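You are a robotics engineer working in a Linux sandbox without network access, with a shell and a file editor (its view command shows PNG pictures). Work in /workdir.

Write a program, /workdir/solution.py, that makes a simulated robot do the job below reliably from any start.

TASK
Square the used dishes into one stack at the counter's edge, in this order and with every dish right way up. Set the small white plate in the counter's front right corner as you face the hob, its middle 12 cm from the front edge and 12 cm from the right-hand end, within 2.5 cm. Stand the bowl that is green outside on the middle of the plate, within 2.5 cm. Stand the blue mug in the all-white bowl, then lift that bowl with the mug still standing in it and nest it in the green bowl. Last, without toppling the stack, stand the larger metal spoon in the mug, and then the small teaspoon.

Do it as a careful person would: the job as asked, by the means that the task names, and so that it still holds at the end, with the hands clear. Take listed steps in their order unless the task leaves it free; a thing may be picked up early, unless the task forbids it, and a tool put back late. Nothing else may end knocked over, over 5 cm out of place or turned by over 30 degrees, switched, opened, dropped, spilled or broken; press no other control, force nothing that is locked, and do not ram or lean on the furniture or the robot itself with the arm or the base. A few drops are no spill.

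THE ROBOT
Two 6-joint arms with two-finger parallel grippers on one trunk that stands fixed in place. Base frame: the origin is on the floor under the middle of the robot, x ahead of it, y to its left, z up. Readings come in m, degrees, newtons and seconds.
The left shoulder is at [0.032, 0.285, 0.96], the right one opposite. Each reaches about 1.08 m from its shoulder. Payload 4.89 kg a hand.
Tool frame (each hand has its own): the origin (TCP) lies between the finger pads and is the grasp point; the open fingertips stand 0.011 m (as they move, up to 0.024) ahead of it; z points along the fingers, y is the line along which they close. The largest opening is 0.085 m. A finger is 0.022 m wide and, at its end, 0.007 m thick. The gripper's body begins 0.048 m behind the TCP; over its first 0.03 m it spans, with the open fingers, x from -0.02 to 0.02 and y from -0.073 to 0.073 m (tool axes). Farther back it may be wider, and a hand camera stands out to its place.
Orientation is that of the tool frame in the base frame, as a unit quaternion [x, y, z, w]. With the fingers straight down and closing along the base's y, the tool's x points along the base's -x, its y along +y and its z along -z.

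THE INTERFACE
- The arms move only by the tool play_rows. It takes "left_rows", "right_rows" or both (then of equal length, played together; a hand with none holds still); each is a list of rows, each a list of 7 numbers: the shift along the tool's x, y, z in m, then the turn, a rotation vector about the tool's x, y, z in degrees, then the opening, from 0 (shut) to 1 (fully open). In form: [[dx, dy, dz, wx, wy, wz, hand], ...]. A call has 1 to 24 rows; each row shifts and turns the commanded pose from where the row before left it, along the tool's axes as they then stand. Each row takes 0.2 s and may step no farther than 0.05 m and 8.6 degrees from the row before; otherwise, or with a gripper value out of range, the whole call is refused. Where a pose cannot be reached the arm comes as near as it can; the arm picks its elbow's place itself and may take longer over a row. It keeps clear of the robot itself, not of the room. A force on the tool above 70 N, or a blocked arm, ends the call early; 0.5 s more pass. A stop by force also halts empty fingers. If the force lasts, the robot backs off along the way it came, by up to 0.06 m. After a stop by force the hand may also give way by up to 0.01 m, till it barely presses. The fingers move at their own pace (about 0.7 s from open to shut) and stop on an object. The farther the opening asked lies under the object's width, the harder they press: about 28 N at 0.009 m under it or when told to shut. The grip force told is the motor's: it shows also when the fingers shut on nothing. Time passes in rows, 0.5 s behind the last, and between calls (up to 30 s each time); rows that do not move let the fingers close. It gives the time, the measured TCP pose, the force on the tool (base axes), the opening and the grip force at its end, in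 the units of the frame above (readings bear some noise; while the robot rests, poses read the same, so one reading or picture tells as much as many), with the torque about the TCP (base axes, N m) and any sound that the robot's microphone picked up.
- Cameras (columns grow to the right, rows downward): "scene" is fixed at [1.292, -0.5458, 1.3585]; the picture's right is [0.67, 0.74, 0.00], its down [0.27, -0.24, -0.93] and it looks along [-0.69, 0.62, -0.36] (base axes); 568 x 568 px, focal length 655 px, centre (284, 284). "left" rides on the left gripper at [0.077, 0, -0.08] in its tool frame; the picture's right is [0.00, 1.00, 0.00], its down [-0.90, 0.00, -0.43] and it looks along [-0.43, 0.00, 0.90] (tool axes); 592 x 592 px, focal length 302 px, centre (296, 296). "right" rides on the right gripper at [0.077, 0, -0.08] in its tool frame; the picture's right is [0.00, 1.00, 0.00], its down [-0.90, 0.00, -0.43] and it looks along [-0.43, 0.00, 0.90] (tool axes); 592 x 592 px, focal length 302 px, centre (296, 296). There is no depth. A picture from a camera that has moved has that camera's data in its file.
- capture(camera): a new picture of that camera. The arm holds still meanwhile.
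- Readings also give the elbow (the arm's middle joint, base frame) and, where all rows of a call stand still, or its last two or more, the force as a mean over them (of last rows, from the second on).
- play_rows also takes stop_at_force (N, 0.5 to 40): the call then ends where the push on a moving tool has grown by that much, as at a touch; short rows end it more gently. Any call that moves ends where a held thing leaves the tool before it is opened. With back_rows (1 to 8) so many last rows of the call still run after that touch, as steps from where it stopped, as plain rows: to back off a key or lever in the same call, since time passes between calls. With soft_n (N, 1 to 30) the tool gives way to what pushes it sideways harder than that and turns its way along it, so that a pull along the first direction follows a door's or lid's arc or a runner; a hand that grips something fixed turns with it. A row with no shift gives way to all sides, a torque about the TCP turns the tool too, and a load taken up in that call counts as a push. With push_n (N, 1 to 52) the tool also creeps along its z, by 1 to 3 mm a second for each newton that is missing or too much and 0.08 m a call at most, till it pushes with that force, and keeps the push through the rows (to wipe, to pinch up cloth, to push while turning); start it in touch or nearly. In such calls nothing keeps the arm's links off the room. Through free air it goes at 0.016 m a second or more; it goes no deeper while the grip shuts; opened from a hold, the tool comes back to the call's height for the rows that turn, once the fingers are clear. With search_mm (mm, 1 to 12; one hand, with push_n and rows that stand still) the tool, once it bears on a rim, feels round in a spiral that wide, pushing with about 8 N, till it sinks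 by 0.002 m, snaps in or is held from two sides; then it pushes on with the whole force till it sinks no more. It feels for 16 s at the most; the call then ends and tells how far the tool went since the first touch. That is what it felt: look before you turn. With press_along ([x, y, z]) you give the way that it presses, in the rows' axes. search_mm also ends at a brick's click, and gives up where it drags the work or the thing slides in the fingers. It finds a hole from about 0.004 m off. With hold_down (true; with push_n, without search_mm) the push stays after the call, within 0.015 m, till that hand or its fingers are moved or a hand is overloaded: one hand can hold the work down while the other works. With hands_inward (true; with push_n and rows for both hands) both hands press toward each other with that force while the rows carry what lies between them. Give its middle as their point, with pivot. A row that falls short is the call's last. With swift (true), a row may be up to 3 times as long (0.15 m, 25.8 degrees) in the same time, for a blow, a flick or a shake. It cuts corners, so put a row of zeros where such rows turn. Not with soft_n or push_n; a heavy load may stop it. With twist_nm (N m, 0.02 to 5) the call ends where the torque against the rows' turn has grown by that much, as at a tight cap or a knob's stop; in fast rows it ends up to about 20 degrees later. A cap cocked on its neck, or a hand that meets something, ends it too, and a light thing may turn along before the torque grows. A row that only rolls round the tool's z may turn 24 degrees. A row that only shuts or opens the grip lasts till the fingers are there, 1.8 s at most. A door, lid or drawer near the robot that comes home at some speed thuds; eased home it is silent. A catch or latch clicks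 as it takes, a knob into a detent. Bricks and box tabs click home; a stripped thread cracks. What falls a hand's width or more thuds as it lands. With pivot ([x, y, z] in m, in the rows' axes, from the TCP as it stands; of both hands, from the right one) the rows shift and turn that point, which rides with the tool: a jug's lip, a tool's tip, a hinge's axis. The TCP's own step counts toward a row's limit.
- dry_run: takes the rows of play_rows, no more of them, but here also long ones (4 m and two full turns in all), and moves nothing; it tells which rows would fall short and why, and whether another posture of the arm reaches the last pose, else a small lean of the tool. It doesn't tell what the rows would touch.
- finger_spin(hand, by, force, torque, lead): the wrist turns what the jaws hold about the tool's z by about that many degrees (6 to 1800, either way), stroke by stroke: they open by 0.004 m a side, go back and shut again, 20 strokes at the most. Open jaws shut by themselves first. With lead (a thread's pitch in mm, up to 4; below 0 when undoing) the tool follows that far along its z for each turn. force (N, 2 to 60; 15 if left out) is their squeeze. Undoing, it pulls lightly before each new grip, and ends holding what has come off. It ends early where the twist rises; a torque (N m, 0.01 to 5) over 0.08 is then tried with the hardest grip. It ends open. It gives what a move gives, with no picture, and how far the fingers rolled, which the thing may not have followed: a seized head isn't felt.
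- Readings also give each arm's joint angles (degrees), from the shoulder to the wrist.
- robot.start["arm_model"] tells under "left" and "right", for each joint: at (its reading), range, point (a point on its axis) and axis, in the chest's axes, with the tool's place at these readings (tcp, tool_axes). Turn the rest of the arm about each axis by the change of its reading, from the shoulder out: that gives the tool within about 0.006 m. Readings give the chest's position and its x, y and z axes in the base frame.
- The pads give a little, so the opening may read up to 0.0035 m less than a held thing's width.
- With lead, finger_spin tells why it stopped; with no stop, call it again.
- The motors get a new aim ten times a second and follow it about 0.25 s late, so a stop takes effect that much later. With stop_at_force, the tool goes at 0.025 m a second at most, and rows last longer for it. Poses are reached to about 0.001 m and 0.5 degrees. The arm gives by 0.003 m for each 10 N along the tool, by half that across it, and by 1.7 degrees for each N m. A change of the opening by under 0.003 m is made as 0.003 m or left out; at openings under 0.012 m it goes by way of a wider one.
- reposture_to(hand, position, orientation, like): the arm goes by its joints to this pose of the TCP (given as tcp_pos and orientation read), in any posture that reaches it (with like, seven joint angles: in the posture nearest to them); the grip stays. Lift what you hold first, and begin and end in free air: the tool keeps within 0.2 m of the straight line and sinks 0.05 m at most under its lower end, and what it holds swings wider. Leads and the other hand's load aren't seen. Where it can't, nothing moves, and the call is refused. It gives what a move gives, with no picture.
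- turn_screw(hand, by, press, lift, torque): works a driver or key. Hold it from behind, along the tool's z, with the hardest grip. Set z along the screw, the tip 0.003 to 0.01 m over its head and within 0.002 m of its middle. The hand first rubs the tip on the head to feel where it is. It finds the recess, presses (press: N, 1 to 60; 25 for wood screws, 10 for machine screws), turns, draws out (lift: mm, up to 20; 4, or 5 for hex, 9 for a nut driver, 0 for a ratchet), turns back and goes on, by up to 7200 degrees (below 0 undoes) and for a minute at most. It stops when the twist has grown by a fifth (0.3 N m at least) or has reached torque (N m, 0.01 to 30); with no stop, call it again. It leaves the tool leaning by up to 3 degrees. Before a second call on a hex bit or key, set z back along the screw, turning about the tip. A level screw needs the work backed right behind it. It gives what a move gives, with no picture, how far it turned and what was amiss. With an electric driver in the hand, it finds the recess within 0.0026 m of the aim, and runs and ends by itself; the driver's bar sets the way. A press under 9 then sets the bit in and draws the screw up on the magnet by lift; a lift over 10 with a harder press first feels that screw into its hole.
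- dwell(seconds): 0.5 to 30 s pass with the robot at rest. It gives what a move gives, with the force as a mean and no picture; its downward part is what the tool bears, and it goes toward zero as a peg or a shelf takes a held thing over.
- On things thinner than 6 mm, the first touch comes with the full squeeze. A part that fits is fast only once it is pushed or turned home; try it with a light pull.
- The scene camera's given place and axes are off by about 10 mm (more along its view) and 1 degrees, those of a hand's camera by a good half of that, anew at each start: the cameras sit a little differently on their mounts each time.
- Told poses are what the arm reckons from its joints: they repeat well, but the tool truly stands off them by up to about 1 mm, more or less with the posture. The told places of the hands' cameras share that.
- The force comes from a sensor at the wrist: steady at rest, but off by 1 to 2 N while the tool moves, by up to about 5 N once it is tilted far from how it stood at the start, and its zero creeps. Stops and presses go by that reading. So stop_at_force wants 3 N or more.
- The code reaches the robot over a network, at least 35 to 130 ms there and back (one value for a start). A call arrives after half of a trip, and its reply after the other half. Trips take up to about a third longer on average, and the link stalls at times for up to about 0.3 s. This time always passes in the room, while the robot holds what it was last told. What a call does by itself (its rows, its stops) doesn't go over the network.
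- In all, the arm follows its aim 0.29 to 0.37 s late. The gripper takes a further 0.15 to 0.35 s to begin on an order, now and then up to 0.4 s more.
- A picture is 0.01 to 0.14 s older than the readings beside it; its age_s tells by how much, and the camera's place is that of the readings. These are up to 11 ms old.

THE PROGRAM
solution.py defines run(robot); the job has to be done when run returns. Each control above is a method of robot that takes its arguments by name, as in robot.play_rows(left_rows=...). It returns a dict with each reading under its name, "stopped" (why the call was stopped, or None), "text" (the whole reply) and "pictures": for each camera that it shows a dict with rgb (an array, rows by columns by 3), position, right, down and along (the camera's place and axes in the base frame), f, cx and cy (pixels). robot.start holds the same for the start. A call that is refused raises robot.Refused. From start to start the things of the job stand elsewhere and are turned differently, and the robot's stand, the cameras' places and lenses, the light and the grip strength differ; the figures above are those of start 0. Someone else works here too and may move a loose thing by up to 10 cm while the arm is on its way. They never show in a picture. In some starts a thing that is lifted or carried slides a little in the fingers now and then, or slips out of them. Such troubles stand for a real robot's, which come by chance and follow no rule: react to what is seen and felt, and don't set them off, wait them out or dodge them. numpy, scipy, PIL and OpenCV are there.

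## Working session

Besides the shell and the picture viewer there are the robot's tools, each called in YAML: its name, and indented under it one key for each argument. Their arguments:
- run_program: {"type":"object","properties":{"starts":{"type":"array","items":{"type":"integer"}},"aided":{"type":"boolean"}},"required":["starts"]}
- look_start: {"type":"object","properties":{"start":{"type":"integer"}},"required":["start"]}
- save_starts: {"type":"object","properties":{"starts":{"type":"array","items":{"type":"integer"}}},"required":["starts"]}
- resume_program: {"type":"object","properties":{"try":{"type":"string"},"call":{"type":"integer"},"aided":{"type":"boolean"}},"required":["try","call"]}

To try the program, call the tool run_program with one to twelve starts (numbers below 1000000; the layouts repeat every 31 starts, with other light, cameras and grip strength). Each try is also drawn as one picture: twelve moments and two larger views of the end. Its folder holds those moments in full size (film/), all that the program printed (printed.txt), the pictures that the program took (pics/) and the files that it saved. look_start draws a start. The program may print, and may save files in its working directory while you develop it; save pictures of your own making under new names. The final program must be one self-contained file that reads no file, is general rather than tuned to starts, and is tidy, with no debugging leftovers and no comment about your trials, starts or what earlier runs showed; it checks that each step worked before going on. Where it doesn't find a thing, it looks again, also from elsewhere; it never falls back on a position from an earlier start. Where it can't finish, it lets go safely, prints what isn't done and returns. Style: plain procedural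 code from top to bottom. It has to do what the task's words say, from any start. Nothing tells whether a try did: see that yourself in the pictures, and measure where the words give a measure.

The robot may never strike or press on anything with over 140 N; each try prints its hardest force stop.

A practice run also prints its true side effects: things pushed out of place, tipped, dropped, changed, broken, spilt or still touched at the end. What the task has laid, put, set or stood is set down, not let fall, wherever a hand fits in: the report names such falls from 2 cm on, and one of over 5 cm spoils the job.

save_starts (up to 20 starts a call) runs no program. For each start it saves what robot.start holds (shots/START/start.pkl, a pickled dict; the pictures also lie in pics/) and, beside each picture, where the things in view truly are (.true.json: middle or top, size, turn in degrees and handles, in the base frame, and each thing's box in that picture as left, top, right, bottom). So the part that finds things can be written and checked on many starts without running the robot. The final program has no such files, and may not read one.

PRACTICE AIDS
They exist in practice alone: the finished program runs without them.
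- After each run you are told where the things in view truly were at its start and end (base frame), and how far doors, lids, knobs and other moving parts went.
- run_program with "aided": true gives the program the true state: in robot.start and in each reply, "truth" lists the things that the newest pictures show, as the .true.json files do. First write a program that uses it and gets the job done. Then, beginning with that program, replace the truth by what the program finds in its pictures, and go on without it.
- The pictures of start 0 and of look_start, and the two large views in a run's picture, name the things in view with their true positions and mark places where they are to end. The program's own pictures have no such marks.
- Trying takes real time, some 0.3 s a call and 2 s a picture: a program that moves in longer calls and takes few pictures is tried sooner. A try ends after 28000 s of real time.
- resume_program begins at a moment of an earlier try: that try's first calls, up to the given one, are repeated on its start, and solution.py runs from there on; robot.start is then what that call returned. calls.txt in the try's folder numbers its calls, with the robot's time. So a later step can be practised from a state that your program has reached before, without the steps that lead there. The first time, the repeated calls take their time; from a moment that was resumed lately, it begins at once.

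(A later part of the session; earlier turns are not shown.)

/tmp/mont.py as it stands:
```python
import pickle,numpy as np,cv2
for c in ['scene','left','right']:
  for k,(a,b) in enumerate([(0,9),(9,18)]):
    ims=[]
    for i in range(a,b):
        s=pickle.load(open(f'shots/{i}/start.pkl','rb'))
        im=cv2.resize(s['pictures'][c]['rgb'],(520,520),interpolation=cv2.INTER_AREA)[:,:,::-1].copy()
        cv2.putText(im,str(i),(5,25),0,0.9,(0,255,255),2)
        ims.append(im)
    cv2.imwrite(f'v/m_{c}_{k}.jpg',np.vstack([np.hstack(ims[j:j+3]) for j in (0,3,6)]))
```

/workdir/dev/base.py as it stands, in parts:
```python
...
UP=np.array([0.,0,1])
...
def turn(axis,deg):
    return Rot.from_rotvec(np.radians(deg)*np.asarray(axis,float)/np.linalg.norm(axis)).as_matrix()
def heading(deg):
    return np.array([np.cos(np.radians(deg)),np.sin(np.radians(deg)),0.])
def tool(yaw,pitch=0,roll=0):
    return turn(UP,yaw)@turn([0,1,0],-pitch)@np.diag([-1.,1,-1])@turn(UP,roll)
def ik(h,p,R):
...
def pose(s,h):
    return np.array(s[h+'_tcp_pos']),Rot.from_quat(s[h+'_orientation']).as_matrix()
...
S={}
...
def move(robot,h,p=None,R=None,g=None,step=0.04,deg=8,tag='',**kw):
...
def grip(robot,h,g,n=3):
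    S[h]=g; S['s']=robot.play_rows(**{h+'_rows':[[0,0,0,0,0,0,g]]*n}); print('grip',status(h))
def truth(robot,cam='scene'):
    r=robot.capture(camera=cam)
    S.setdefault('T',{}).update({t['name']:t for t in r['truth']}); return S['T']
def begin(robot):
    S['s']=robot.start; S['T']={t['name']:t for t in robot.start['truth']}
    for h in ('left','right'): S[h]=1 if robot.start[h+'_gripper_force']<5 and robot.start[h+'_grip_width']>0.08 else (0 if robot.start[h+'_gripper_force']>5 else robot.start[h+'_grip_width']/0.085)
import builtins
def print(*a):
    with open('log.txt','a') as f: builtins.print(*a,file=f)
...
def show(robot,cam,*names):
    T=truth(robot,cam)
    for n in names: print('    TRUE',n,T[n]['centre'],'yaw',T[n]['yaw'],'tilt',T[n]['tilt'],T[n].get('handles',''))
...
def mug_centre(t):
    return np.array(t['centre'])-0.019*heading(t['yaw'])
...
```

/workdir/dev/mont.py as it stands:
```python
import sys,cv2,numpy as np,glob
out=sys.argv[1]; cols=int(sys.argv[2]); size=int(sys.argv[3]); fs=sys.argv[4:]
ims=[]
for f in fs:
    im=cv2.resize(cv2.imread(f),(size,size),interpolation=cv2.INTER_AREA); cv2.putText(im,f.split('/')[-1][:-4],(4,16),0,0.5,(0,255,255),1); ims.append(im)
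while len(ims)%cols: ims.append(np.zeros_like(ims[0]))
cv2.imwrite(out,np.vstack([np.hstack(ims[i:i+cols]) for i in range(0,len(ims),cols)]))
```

View /workdir/v/a.jpg

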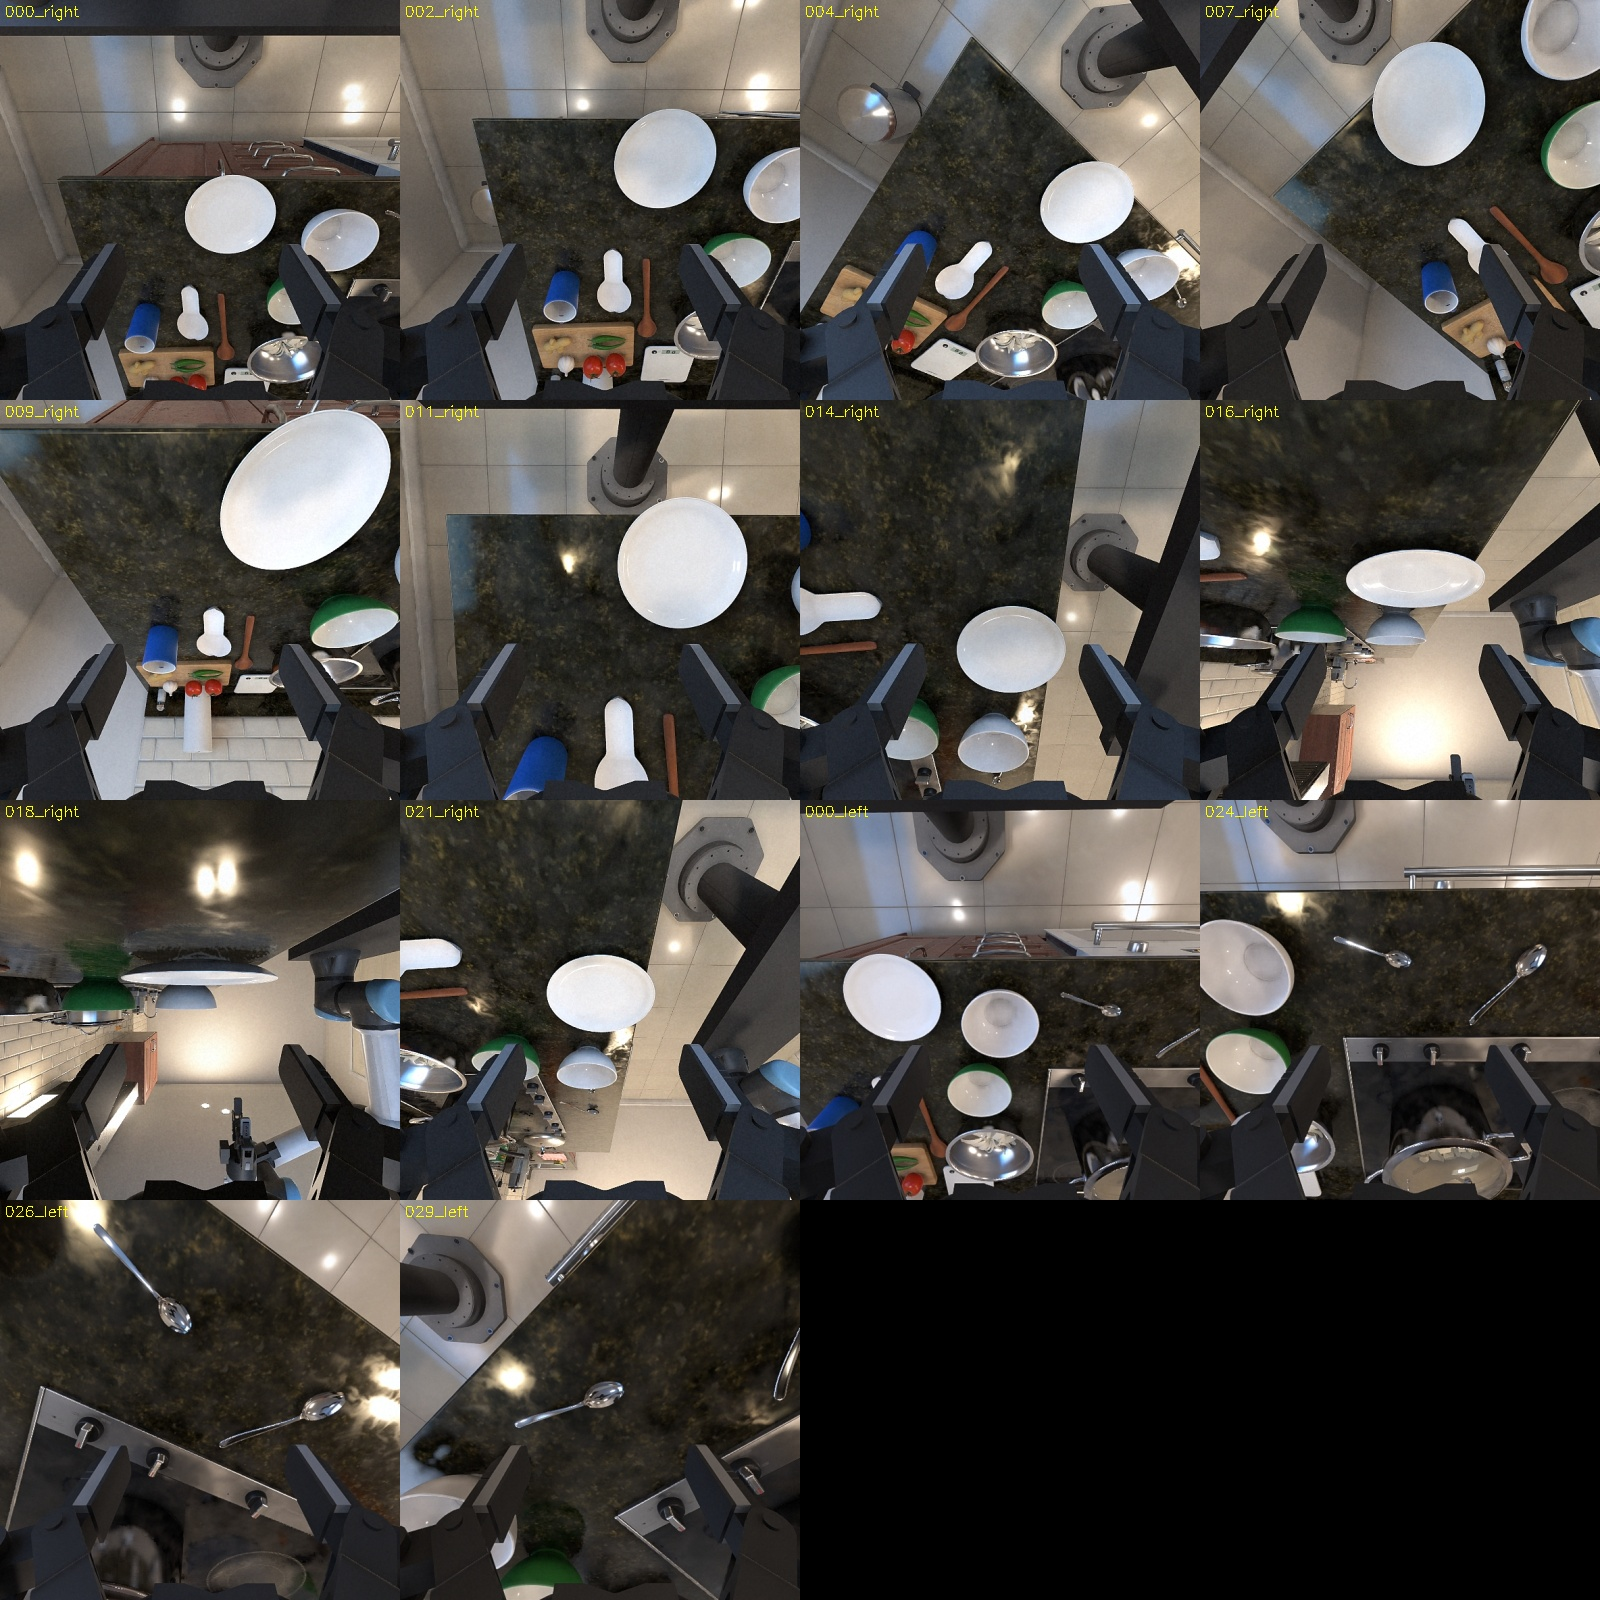

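```bash
cd /workdir; for r in 009_start0 009_start1 009_start2 009_start4 010_start1 010_start2 010_start3; do echo $r; tail -n 2 runs/$r/calls.txt | cut -c1-200; done; ls -la --time-style=full-iso runs/010_start1 | head; cat runs/010_start1/log.txt | grep -v "^ *right err\|^ *left err" | cut -c1-220 | tail -40
```

```text
009_start0
69 135.0 s play_rows
70 135.1 s capture
009_start1
69 137.3 s play_rows
70 137.3 s capture
009_start2
69 131.0 s play_rows
70 131.2 s capture
009_start4
69 141.2 s play_rows
70 141.3 s capture
010_start1
78 108.9 s capture
79 109.0 s capture
010_start2
78 110.8 s capture
79 111.0 s capture
010_start3
78 110.1 s capture
79 110.2 s capture
total 1148
drwxr-xr-x  4 agent agent    4096 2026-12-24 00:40:17.139986773 +0000 .
drwxr-xr-x 17 agent agent    4096 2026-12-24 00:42:27.043980939 +0000 ..
-rw-r--r--  1 agent agent    1509 1970-01-01 00:00:00.000000000 +0000 calls.txt
drwxr-xr-x  2 agent agent    4096 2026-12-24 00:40:17.123986774 +0000 film
-rw-r--r--  1 agent agent 1132643 1970-01-01 00:00:00.000000000 +0000 film.png
-rw-r--r--  1 agent agent    8378 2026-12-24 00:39:53.042207825 +0000 log.txt
drwxr-xr-x  2 agent agent    4096 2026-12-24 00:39:53.012796818 +0000 pics
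-rw-r--r--  1 agent agent       0 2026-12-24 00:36:19.734351916 +0000 printed.txt
-rw-r--r--  1 agent agent    8146 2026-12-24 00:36:19.140230353 +0000 solution.py
grip t=12.2 p=[0.4359, -0.0404, 0.9376] F=[-1.2, 0.8, -0.2] T=[-0.06, -0.05, 0.02] w=0.0032 gf=27.3 
   REL grip side plate [ 98. -37. -17.] z 0.921 tilt 2 yaw -8.0 w 0.0032 gf 27.3 Fz -0.2  
   REL lift side plate [ 98. -36. -23.] z 0.945 tilt 6 yaw -8.0 w 0.0036 gf 27.2 Fz -3.6  
   REL half side plate [ 97. -36. -24.] z 0.943 tilt 6 yaw -8.0 w 0.0036 gf 27.4 Fz -3.5  
   REL over side plate [ 98. -37. -23.] z 0.944 tilt 5 yaw -8.0 w 0.0036 gf 26.8 Fz -4.0  
   REL down side plate [ 98. -37. -17.] z 0.922 tilt 2 yaw -8.0 w 0.0032 gf 26.7 Fz -0.5  
grip t=20.6 p=[0.4217, -0.1947, 0.9383] F=[-1.2, 0.4, -0.2] T=[0.01, -0.1, -0.03] w=0.016 gf=0.1 
   REL free side plate [ 131.  -50. -142.] z 0.92 tilt 0 yaw -8.0 w 0.016 gf 0.0 Fz -0.5  
grip t=39.0 p=[0.6354, 0.2139, 0.9845] F=[1.0, 1.3, 0.7] T=[-0.37, 0.2, -0.05] w=0.0044 gf=28.5 
   REL grip scrap bowl [ 48.  59. -41.] z 0.944 tilt 1 yaw -163.0 w 0.0044 gf 28.5 Fz 0.7  
   REL lift scrap bowl [ 48.  60. -40.] z 1.031 tilt 1 yaw -163.0 w 0.0044 gf 28.8 Fz -3.9  
   REL half scrap bowl [ 48.  60. -40.] z 1.031 tilt 1 yaw -163.0 w 0.0044 gf 28.5 Fz -3.1  
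   REL over scrap bowl [ 49.  59. -40.] z 1.03 tilt 1 yaw -163.0 w 0.0044 gf 28.6 Fz -3.0  
   REL down scrap bowl [ 49.  60. -39.] z 0.951 tilt 2 yaw -163.0 w 0.0044 gf 28.5 Fz -1.9 stopped in row 22 (right hand): the force on the tool change 
grip t=54.9 p=[0.4732, -0.2899, 0.9902] F=[0.4, 1.6, -0.2] T=[-0.19, 0.05, -0.04] w=0.026 gf=0.1 
   REL free scrap bowl [  58.   70. -198.] z 0.95 tilt 0 yaw -163.0 w 0.026 gf 0.0 Fz -0.9  
grip t=65.6 p=[0.7221, -0.2925, 1.0049] F=[0.5, -0.2, 1.1] T=[0.0, -0.11, -0.05] w=0.0056 gf=30.2 
   REL grip mug [ 40.  11. -47.] z 0.958 tilt 0 yaw -48.0 w 0.0056 gf 30.2 Fz 1.1  
   REL lift mug [ 39.  11. -47.] z 1.05 tilt 1 yaw -47.0 w 0.0056 gf 30.0 Fz -3.4  
   REL half mug [ 39.  11. -48.] z 1.051 tilt 1 yaw -47.0 w 0.0056 gf 29.9 Fz -3.0  
   REL over mug [ 38.  10. -48.] z 1.05 tilt 1 yaw -50.0 w 0.0056 gf 29.9 Fz -3.0  
   REL down mug [ 38.  10. -47.] z 0.971 tilt 0 yaw -50.0 w 0.0056 gf 29.7 Fz -2.4 stopped in row 23 (right hand): the force on the tool change 
grip t=81.0 p=[0.4719, 0.1384, 1.0189] F=[0.3, 0.3, 0.4] T=[-0.05, 0.04, 0.0] w=0.026 gf=0.1 
   REL free mug [  40.    8. -214.] z 0.97 tilt 1 yaw -51.0 w 0.026 gf 0.1 Fz -0.3  
grip t=91.7 p=[0.479, 0.087, 0.9849] F=[0.3, 1.5, 0.4] T=[-0.58, 0.15, -0.04] w=0.0056 gf=29.8 
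   REL grip cereal bowl [ 25.  71. -41.] z 0.944 tilt 0 yaw 90.0 w 0.0056 gf 29.8 Fz 0.4  mug tilt 1
   REL lift cereal bowl [ 25.  71. -42.] z 1.04 tilt 1 yaw 90.0 w 0.0056 gf 30.0 Fz -6.5  mug tilt 1
   REL half cereal bowl [ 24.  68. -54.] z 1.023 tilt 9 yaw 90.0 w 0.0072 gf 30.8 Fz -7.0  mug tilt 8
   REL over cereal bowl [ 25.  67. -55.] z 1.024 tilt 9 yaw 90.0 w 0.0072 gf 30.5 Fz -5.7  mug tilt 9
   REL down cereal bowl [ 26.  72. -44.] z 0.975 tilt 0 yaw 90.0 w 0.0056 gf 29.5 Fz -4.7 stopped in row 18 (right hand): the force on the tool change mug tilt 1
grip t=106.1 p=[0.4964, -0.2994, 1.0191] F=[0.7, 1.6, 0.0] T=[-0.21, 0.09, -0.02] w=0.02 gf=0.0 
   REL free cereal bowl [  32.   84. -201.] z 0.975 tilt 0 yaw 90.0 w 0.02 gf 0.1 Fz -0.4  mug tilt 1
    TRUE side plate [0.52, -0.232, 0.92] yaw -8.0 tilt 0 
    TRUE scrap bowl [0.522, -0.23, 0.95] yaw -163.0 tilt 0 
    TRUE cereal bowl [0.523, -0.228, 0.975] yaw 90.0 tilt 0 
    TRUE mug [0.531, -0.237, 1.001] yaw -51.0 tilt 1 [[0.566, -0.278, 1.008]]
```

```bash
cd /workdir; cat > dev/e9.py <<'EOF'
def sp(robot,h,name,tag,cam=None):
    T=truth(robot,cam or h); t=T[name]; p,R=pose(S['s'],h)
    c=R.T@(np.array(t['centre'])-p)
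    print('   REL',tag,name,np.round(c*1000),'c',t['centre'],'yaw',t['yaw'],'tilt',t['tilt'],'w',S['s'][h+'_grip_width'],'gf',S['s'][h+'_gripper_force'],(S['s']['stopped'] or '')[:60])
def run(robot):
    begin(robot); top=0.91; h='left'
    T=truth(robot,'right'); m=mug_centre(T['mug']); m[2]=T['mug']['foot_top_z'][1]
    move(robot,'right',[0.42,-0.55,1.2],tool(60,40),1)
    move(robot,h,[0.55,0.45,1.2],tool(0),0.35); T=truth(robot,h)
    for name,L,d,side in (('spoon',0.189,0.075,1),('teaspoon',0.14,0.052,-1)):
        al=35
        for k in range(3):
            t=T[name]; c=np.array(t['centre']); u=heading(t['yaw'])
            g=c-u*(L/2-d); g[2]=top
            R=tool(t['yaw']+180,-al)
            corner=np.array([-0.011,0,0.0237])
            p=g-R@corner-u*0.003
            move(robot,h,p+0.1*UP,R,0.3,tag='above')
            move(robot,h,p+0.025*UP,R); t2=truth(robot,h)[name]
            if np.linalg.norm(np.subtract(t2['centre'],t['centre']))<0.003: break
            move(robot,h,p+0.1*UP,R)
        move(robot,h,p-0.004*UP,R,step=0.002,stop_at_force=3,tag='in')
        grip(robot,h,0); sp(robot,h,name,'grip')
        move(robot,h,p+0.04*UP,step=0.01,tag='lift'); sp(robot,h,name,'lift')
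        move(robot,h,p+0.12*UP,step=0.02,tag='lift'); sp(robot,h,name,'lift')
        tip=R.T@(c+u*L/2+UP*(top+0.012-c[2])-pose({h+'_tcp_pos':p,h+'_orientation':Rot.from_matrix(R).as_quat()},h)[0])
        az=-55
        lean=turn(np.cross(UP,heading(az+side*70)),15)
        R=lean@tool(az,90-al)
        p=m-0.088*UP-R@tip
        move(robot,h,[0.5,0.15,1.12],R,tag='turn',step=0.03,deg=6); sp(robot,h,name,'turn')
        move(robot,h,[0.5,0.0,p[2]+0.11],R,tag='up',step=0.03)
        move(robot,h,p+0.11*UP,R,tag='over',step=0.03); sp(robot,h,name,'over'); robot.capture(camera='right')
        move(robot,h,p+0.03*UP,R,step=0.01,tag='into',stop_at_force=4)
        move(robot,h,p-0.008*UP,R,step=0.003,stop_at_force=3,tag='down'); sp(robot,h,name,'down');  robot.capture(camera='right')
        print('   above target',np.round((pose(S['s'],h)[0]-p)*1000))
        grip(robot,h,0.3); sp(robot,h,name,'open')
        p,R=pose(S['s'],h); move(robot,h,p-0.07*R[:,2],step=0.02,tag='out'); sp(robot,h,name,'out'); show(robot,'right',name,'mug')
        move(robot,h,[0.5,0.15,1.2],tag='back')
    move(robot,'right',[m[0]+0.03,m[1],1.22],tool(0),1); show(robot,'right','mug','spoon','teaspoon')
EOF
cat dev/base.py dev/e9.py > solution.py
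```

```text
(no output)
```

resume_program:
  try: "009_start4"
  call: 70
  aided: true

```text
start 4: the program ran to its end; ended at 229 s after 59 calls; force stops 0; side effects: none; picture: runs/012_start4/film.png
truly, at the start (base frame, m): side plate middle [0.497, -0.073, 0.92], turned -6.0 degrees; counter front strip top [0.535, 0.7, 0.91], turned -90.0 degrees; scrap bowl middle [0.7, 0.14, 0.944], turned -90.0 degrees; mug middle [0.875, -0.257, 0.957], turned -9.0 degrees; cereal bowl middle [0.527, 0.177, 0.944], turned -175.0 degrees; spoon middle [0.51, 0.485, 0.919], turned 178.0 degrees; teaspoon middle [0.466, 0.306, 0.917], turned 13.0 degrees
truly, at the end (base frame, m): side plate middle [0.497, -0.073, 0.92], turned -6.0 degrees; counter front strip top [0.535, 0.7, 0.91], turned -90.0 degrees; scrap bowl middle [0.7, 0.14, 0.944], turned -90.0 degrees; mug middle [0.87, -0.262, 0.957], turned -14.0 degrees; cereal bowl middle [0.527, 0.177, 0.944], turned -175.0 degrees; spoon middle [0.88, -0.262, 0.993], turned 160.0 degrees; teaspoon middle [0.862, -0.282, 0.983], turned 121.0 degrees; spoon rest middle [0.815, -0.115, 0.924], turned 3.0 degrees; ginger root middle [1.065, -0.285, 0.942], turned -70.0 degrees; chilli middle [1.04, -0.13, 0.939], turned -96.0 degrees; chilli middle [1.075, -0.13, 0.938], turned -82.0 degrees; wooden board middle [1.11, -0.2, 0.919], turned -87.0 degrees; wooden spoon middle [0.9, -0.015, 0.915], turned 6.0 degrees; front right knob middle [0.71, 0.4, 0.93], turned to 0.0 degrees (shut 0.0, open 240.0); garlic bulb middle [1.165, -0.265, 0.954], turned -90.0 degrees; tomato middle [1.165, -0.175, 0.954], turned -50.0 degrees
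truly, parts that move: front right knob turns from 0 (shut) to 240 (open) degrees: 0 at the start, 0 to 0 on the way, 0 at the end; back right knob turns from 0 (shut) to 240 (open) degrees: 0 at the start, 0 to 0 on the way, 0 at the end; warming knob turns from 0 (shut) to 240 (open) degrees: 0 at the start, 0 to 0 on the way, 0 at the end; oven temperature dial turns from 0 (shut) to 260 (open) degrees: 0 at the start, 0 to 0 on the way, 0 at the end; top utensil unit drawer slides from 0 (shut) to 475 (open) mm: 0 at the start, 0 to 0 on the way, 0 at the end; back left knob turns from 0 (shut) to 240 (open) degrees: 0 at the start, 0 to 0 on the way, 0 at the end; second utensil unit drawer slides from 0 (shut) to 475 (open) mm: 0 at the start, 0 to 0 on the way, 0 at the end
```

```bash
cd /workdir; cut -c1-230 runs/012_start4/log.txt; ls runs/012_start4/pics | grep png | tr '\n' ' '
```

```text
 right err [ 0.3  1.  -0.3] 0.1 t=145.2 p=[0.4203, -0.549, 1.1997] F=[0.3, -0.6, 0.8] T=[-0.02, 0.04, 0.07] w=0.0853 gf=0.0 
 left err [ 1.1  0.9 -0.4] 0.3 t=147.3 p=[0.5511, 0.4509, 1.1996] F=[0.3, -1.0, 0.3] T=[0.15, 0.05, -0.01] w=0.0295 gf=0.1 
above left err [-0.4 -0.2 -0.5] 0.5 t=149.2 p=[0.5357, 0.4819, 1.0352] F=[-0.6, 0.4, -0.4] T=[-0.06, 0.05, 0.07] w=0.0255 gf=0.0 
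 left err [ 0.3 -0.3  0.3] 0.2 t=150.3 p=[0.5364, 0.4818, 0.961] F=[-1.0, 0.3, 0.1] T=[-0.04, -0.03, 0.07] w=0.0255 gf=0.0 
in left err [ 0.5 -0.1  4.1] 0.2 t=154.2 p=[0.5366, 0.482, 0.9358] F=[-1.1, -0.2, 1.3] T=[0.02, -0.07, 0.02] w=0.0255 gf=0.0 stopped in row 15 (left hand): the force on the tool changed by as muc
grip t=156.1 p=[0.5367, 0.4821, 0.9361] F=[-0.6, 0.9, 1.1] T=[0.02, 0.01, 0.02] w=0.0092 gf=37.0 
   REL grip spoon [13.  0. 30.] c [0.509, 0.483, 0.919] yaw 178.0 tilt 0 w 0.0092 gf 37.0 
lift left err [-0.8 -0.4 -0.5] 0.0 t=157.7 p=[0.5353, 0.4817, 0.9752] F=[-0.8, 0.2, -1.1] T=[-0.04, 0.03, 0.04] w=0.0092 gf=36.5 
   REL lift spoon [13.  0. 30.] c [0.508, 0.483, 0.958] yaw 178.0 tilt 1 w 0.0092 gf 36.5 
lift left err [-0.2 -0.4  0.2] 0.0 t=159.5 p=[0.5359, 0.4817, 1.0559] F=[-0.2, -0.5, -0.8] T=[0.05, 0.05, -0.02] w=0.0092 gf=37.3 
   REL lift spoon [13.  0. 30.] c [0.508, 0.483, 1.039] yaw 178.0 tilt 1 w 0.0092 gf 37.3 
turn left err [-0.4  0.9  1. ] 0.5 t=163.5 p=[0.4996, 0.1509, 1.121] F=[1.3, 0.8, -2.6] T=[-0.31, 0.02, -0.17] w=0.0092 gf=37.0 
   REL turn spoon [13. -0. 30.] c [0.502, 0.135, 1.093] yaw -166.0 tilt 85 w 0.0092 gf 37.0 
up left err [ 0.6 -0.6 -0.4] 0.2 t=165.5 p=[0.5006, -0.0006, 1.1453] F=[0.6, 0.6, -2.8] T=[-0.32, -0.04, -0.11] w=0.0092 gf=36.8 
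no path
over left err [-22.8  17.4  -0.6] 0.6 t=169.3 p=[0.8561, -0.2172, 1.1451] F=[0.2, 1.1, -2.4] T=[-0.32, -0.09, -0.07] w=0.0085 gf=37.1 
   REL over spoon [ 6.  0. 28.] c [0.862, -0.234, 1.123] yaw -168.0 tilt 85 w 0.0085 gf 37.1 
no path
into left err [-11.9   9.1  34.4] 0.6 t=172.3 p=[0.867, -0.2255, 1.1001] F=[0.6, 0.8, -2.1] T=[-0.26, -0.03, -0.1] w=0.0085 gf=36.7 
down left err [-0.6  0.8  2.6] 0.5 t=179.1 p=[0.8783, -0.2338, 1.0303] F=[0.4, 1.0, -0.9] T=[-0.32, -0.02, -0.09] w=0.0085 gf=37.2 stopped in row 1 (left hand): the force on the tool changed by as much
   REL down spoon [ 7.  0. 28.] c [0.884, -0.251, 1.008] yaw -167.0 tilt 85 w 0.0085 gf 37.2 stopped in row 1 (left hand): the force on the tool changed 
   above target [-1.  1. -5.]
grip t=181.0 p=[0.8784, -0.2337, 1.0309] F=[0.6, 0.4, 0.2] T=[-0.37, -0.06, -0.16] w=0.0248 gf=0.0 
   REL open spoon [15.  7. 40.] c [0.889, -0.252, 0.993] yaw 172.0 tilt 52 w 0.0248 gf 0.0 
out left err [ 0.4 -0.8  0.1] 0.5 t=182.6 p=[0.8565, -0.1844, 1.0744] F=[0.8, 0.6, -2.4] T=[-0.32, -0.05, -0.12] w=0.0253 gf=0.0 
   REL out spoon [ 14.  -4. 115.] c [0.882, -0.263, 0.993] yaw 159.0 tilt 55 w 0.0253 gf 0.0 
    TRUE spoon [0.882, -0.263, 0.993] yaw 159.0 tilt 55 [[0.896, -0.269, 1.014]]
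    TRUE mug [0.874, -0.257, 0.957] yaw -9.0 tilt 0 [[0.927, -0.265, 0.965]]
back left err [ 1.3  1.1 -1.4] 0.2 t=186.4 p=[0.5013, 0.1511, 1.1986] F=[0.5, 1.0, -2.3] T=[-0.34, -0.07, -0.09] w=0.0253 gf=0.0 
above left err [-0.6  0.7  1. ] 0.1 t=191.0 p=[0.4355, 0.3009, 1.0367] F=[1.0, -0.1, 0.7] T=[-0.02, 0.13, 0.0] w=0.0253 gf=0.1 
 left err [-0.6 -0.1 -0.2] 0.0 t=192.1 p=[0.4355, 0.3001, 0.9605] F=[1.0, 0.1, 0.6] T=[-0.06, 0.13, -0.02] w=0.0253 gf=0.1 
in left err [-0.5 -0.4  4. ] 0.0 t=195.8 p=[0.4356, 0.2998, 0.9357] F=[1.2, -0.1, 1.3] T=[-0.02, 0.12, 0.01] w=0.0253 gf=0.1 stopped in row 15 (left hand): the force on the tool changed by as muc
grip t=197.8 p=[0.4355, 0.2997, 0.936] F=[0.8, 0.0, 1.5] T=[-0.05, 0.04, -0.05] w=0.0073 gf=36.8 
   REL grip teaspoon [11. -0. 31.] c [0.461, 0.306, 0.917] yaw 13.0 tilt 5 w 0.0073 gf 36.8 
lift left err [ 0.3  0.7 -0.4] 0.3 t=199.4 p=[0.4364, 0.3009, 0.9753] F=[1.6, 0.5, 0.1] T=[-0.1, 0.19, -0.06] w=0.0073 gf=36.5 
   REL lift teaspoon [11. -0. 30.] c [0.462, 0.307, 0.957] yaw 13.0 tilt 5 w 0.0073 gf 36.5 
lift left err [ 0.3 -0.4 -0.3] 0.0 t=201.2 p=[0.4364, 0.2998, 1.0554] F=[1.3, -0.2, 0.0] T=[-0.03, 0.15, 0.0] w=0.0073 gf=36.7 
   REL lift teaspoon [11. -0. 30.] c [0.462, 0.306, 1.037] yaw 13.0 tilt 5 w 0.0073 gf 36.7 
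turn left err [ 0.2  0.3 -0.5] 0.2 t=206.4 p=[0.5002, 0.1503, 1.1195] F=[0.8, 0.5, -2.0] T=[-0.21, -0.1, -0.11] w=0.0073 gf=36.3 
   REL turn teaspoon [ 7. -0. 29.] c [0.515, 0.139, 1.096] yaw 53.0 tilt 85 w 0.0073 gf 36.3 
up left err [ 0.2 -0.2  0.4] 0.2 t=208.4 p=[0.5002, -0.0002, 1.1209] F=[2.0, 0.8, -0.8] T=[-0.15, 0.11, -0.23] w=0.0067 gf=36.7 
over left err [-1.  -1.2  1.6] 0.1 t=212.2 p=[0.8331, -0.2644, 1.1221] F=[1.5, 1.2, -1.6] T=[-0.27, -0.01, -0.24] w=0.0067 gf=36.3 
   REL over teaspoon [ 6.  0. 28.] c [0.848, -0.276, 1.1] yaw 53.0 tilt 85 w 0.0067 gf 36.3 
into left err [ 0.9  0.1 -0.9] 0.1 t=216.3 p=[0.835, -0.2631, 1.0396] F=[0.8, 0.5, -1.0] T=[-0.14, -0.01, -0.12] w=0.0067 gf=36.5 
down left err [ 0.1  0.2 19.9] 0.4 t=218.7 p=[0.8342, -0.263, 1.0224] F=[0.7, 0.6, -1.4] T=[-0.17, -0.06, -0.13] w=0.0067 gf=36.6 stopped in row 9 (left hand): the force on the tool changed by as much
   REL down teaspoon [ 5.  0. 28.] c [0.849, -0.275, 1.001] yaw 52.0 tilt 85 w 0.0067 gf 36.6 stopped in row 9 (left hand): the force on the tool changed 
   above target [ 0.  0. 12.]
grip t=220.6 p=[0.8345, -0.2628, 1.0227] F=[1.7, 1.7, -0.3] T=[-0.26, -0.08, -0.17] w=0.0255 gf=0.0 
   REL open teaspoon [ 9. -6. 46.] c [0.854, -0.285, 0.986] yaw 80.0 tilt 75 w 0.0255 gf 0.0 
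out left err [-0.2  0.7 -0.2] 0.1 t=222.2 p=[0.7949, -0.2243, 1.0663] F=[0.9, -0.6, -1.7] T=[-0.12, -0.09, -0.06] w=0.026 gf=0.0 
   REL out teaspoon [ 11.   1. 121.] c [0.862, -0.282, 0.983] yaw 121.0 tilt 74 w 0.026 gf 0.0 
    TRUE teaspoon [0.862, -0.282, 0.983] yaw 121.0 tilt 74 [[0.865, -0.287, 1.002]]
    TRUE mug [0.87, -0.262, 0.957] yaw -14.0 tilt 0 [[0.922, -0.275, 0.965]]
back left err [2.4 1.2 1.2] 0.1 t=225.7 p=[0.5024, 0.1512, 1.2012] F=[1.1, 0.7, -1.4] T=[-0.2, -0.03, -0.15] w=0.026 gf=0.2 
no path
 right err [-52.9 -33.1  -2.9] 8.2 t=229.3 p=[0.8333, -0.2871, 1.2171] F=[0.1, 0.1, -0.2] T=[-0.03, 0.04, -0.01] w=0.0853 gf=0.1 
    TRUE mug [0.87, -0.262, 0.957] yaw -14.0 tilt 0 [[0.922, -0.275, 0.965]]
    TRUE spoon [0.88, -0.262, 0.993] yaw 160.0 tilt 56 [[0.894, -0.267, 1.015]]
    TRUE teaspoon [0.862, -0.282, 0.983] yaw 121.0 tilt 74 [[0.865, -0.287, 1.002]]
090_left.png 091_right.png 094_left.png 098_left.png 101_left.png 104_left.png 106_left.png 108_left.png 112_left.png 113_right.png 118_left.png 119_right.png 121_left.png 123_left.png 124_right.png 129_left.png 132_left.png 134_left.png 137_left.png 139_left.png 143_left.png 144_right.png 147_left.png 148_right.png 150_left.png 152_left.png 153_right.png 157_right.png 
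```

```bash
cd /workdir; python3 dev/mont.py v/a.jpg 4 440 runs/012_start4/pics/{098_left,104_left,108_left,112_left,118_left,121_left,123_left,124_right,129_left,137_left,139_left,143_left,147_left,150_left,152_left,153_right}.png
```

```text
(no output)
```

View /workdir/v/a.jpg

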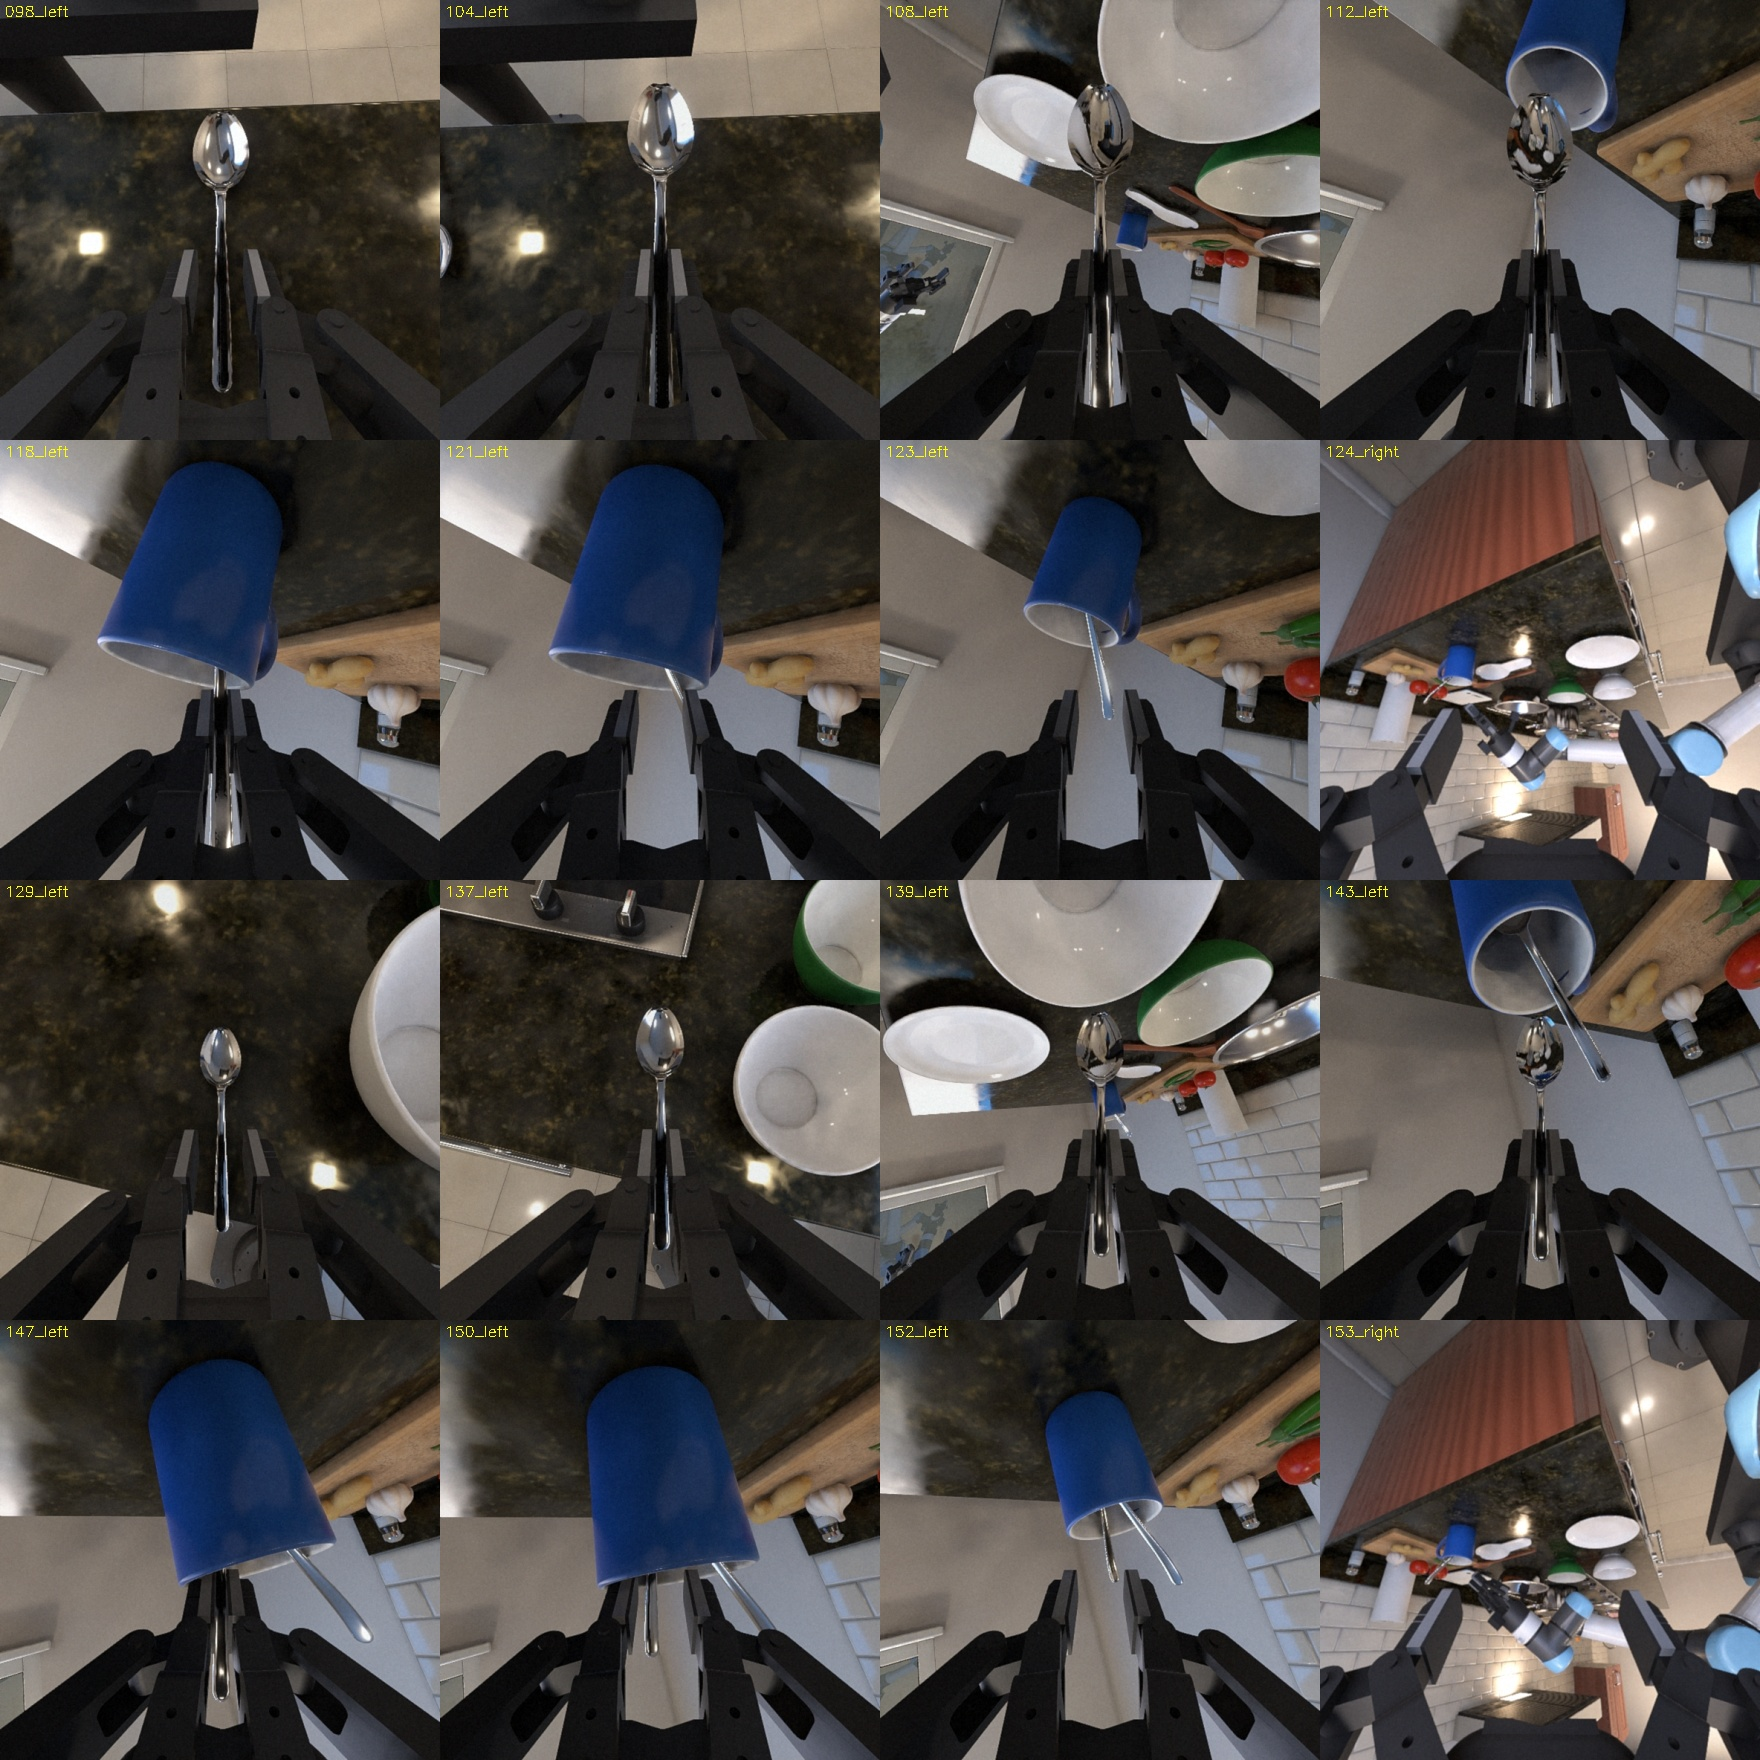

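```bash
cd /workdir; cat > dev/e10.py <<'EOF'
SURVEY={'right':[(0.50,-0.22,1.20,0,0),(0.56,-0.36,1.16,65,10),(0.66,-0.25,1.16,0,-20),(0.62,-0.10,1.16,-65,5),(0.58,-0.22,1.14,0,22)],
 'left':[(0.52,0.18,1.20,0,0),(0.52,0.36,1.15,65,5),(0.60,0.48,1.14,0,-20),(0.54,0.58,1.16,-65,10),(0.50,0.45,1.14,0,15)]}
def run(robot):
    begin(robot); out=[]
    for h in ('right','left'):
        for x,y,z,yaw,pitch in SURVEY[h]:
            move(robot,h,[x,y,z],tool(yaw,pitch),1)
            r=robot.capture(camera=h); out.append(dict(hand=h,pic=r['pictures'][h],truth=r['truth'],read={k:v for k,v in S['s'].items() if k.startswith(h)}))
        if h=='right': move(robot,h,[0.40,-0.55,1.2],tool(0))
    for x,y,z,yaw,pitch in [(0.52,0.40,1.10,0,-10),(0.52,0.58,1.10,0,-10)]:
        move(robot,h,[x,y,z],tool(yaw,pitch),1)
        r=robot.capture(camera=h); out.append(dict(hand=h,pic=r['pictures'][h],truth=r['truth'],read={k:v for k,v in S['s'].items() if k.startswith(h)}))
    pickle.dump(out,open('data.pkl','wb'))
EOF
cat dev/base.py dev/e10.py > solution.py
python3 - <<'EOF'
import numpy as np
exec(open('/workdir/solution.py').read().replace('def print(*a)','def print2(*a)'))
for h in SURVEY:
    for x,y,z,yaw,pitch in SURVEY[h]: print(h,np.round(ik(h,[x,y,z],tool(yaw,pitch))))
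EOF
```

```text
right [ 8. -3. 85. 82. 90.  8.]
right [-14.  -4.  92.  90.  80. -78.]
right [ 3. 31. 45. 56. 89.  3.]
right [20. 20. 64. 85. 95. 85.]
right [  9.  -4. 102. 120.  93.   8.]
left [13.  2. 80. 82. 90. 13.]
left [-7. -7. 97. 92. 94. 58.]
left [-18.  17.  68.  66.  96. -17.]
left [ -39.   -1.   88.   85.   80. -104.]
left [-25. -19. 110. 105.  84. -25.]
```

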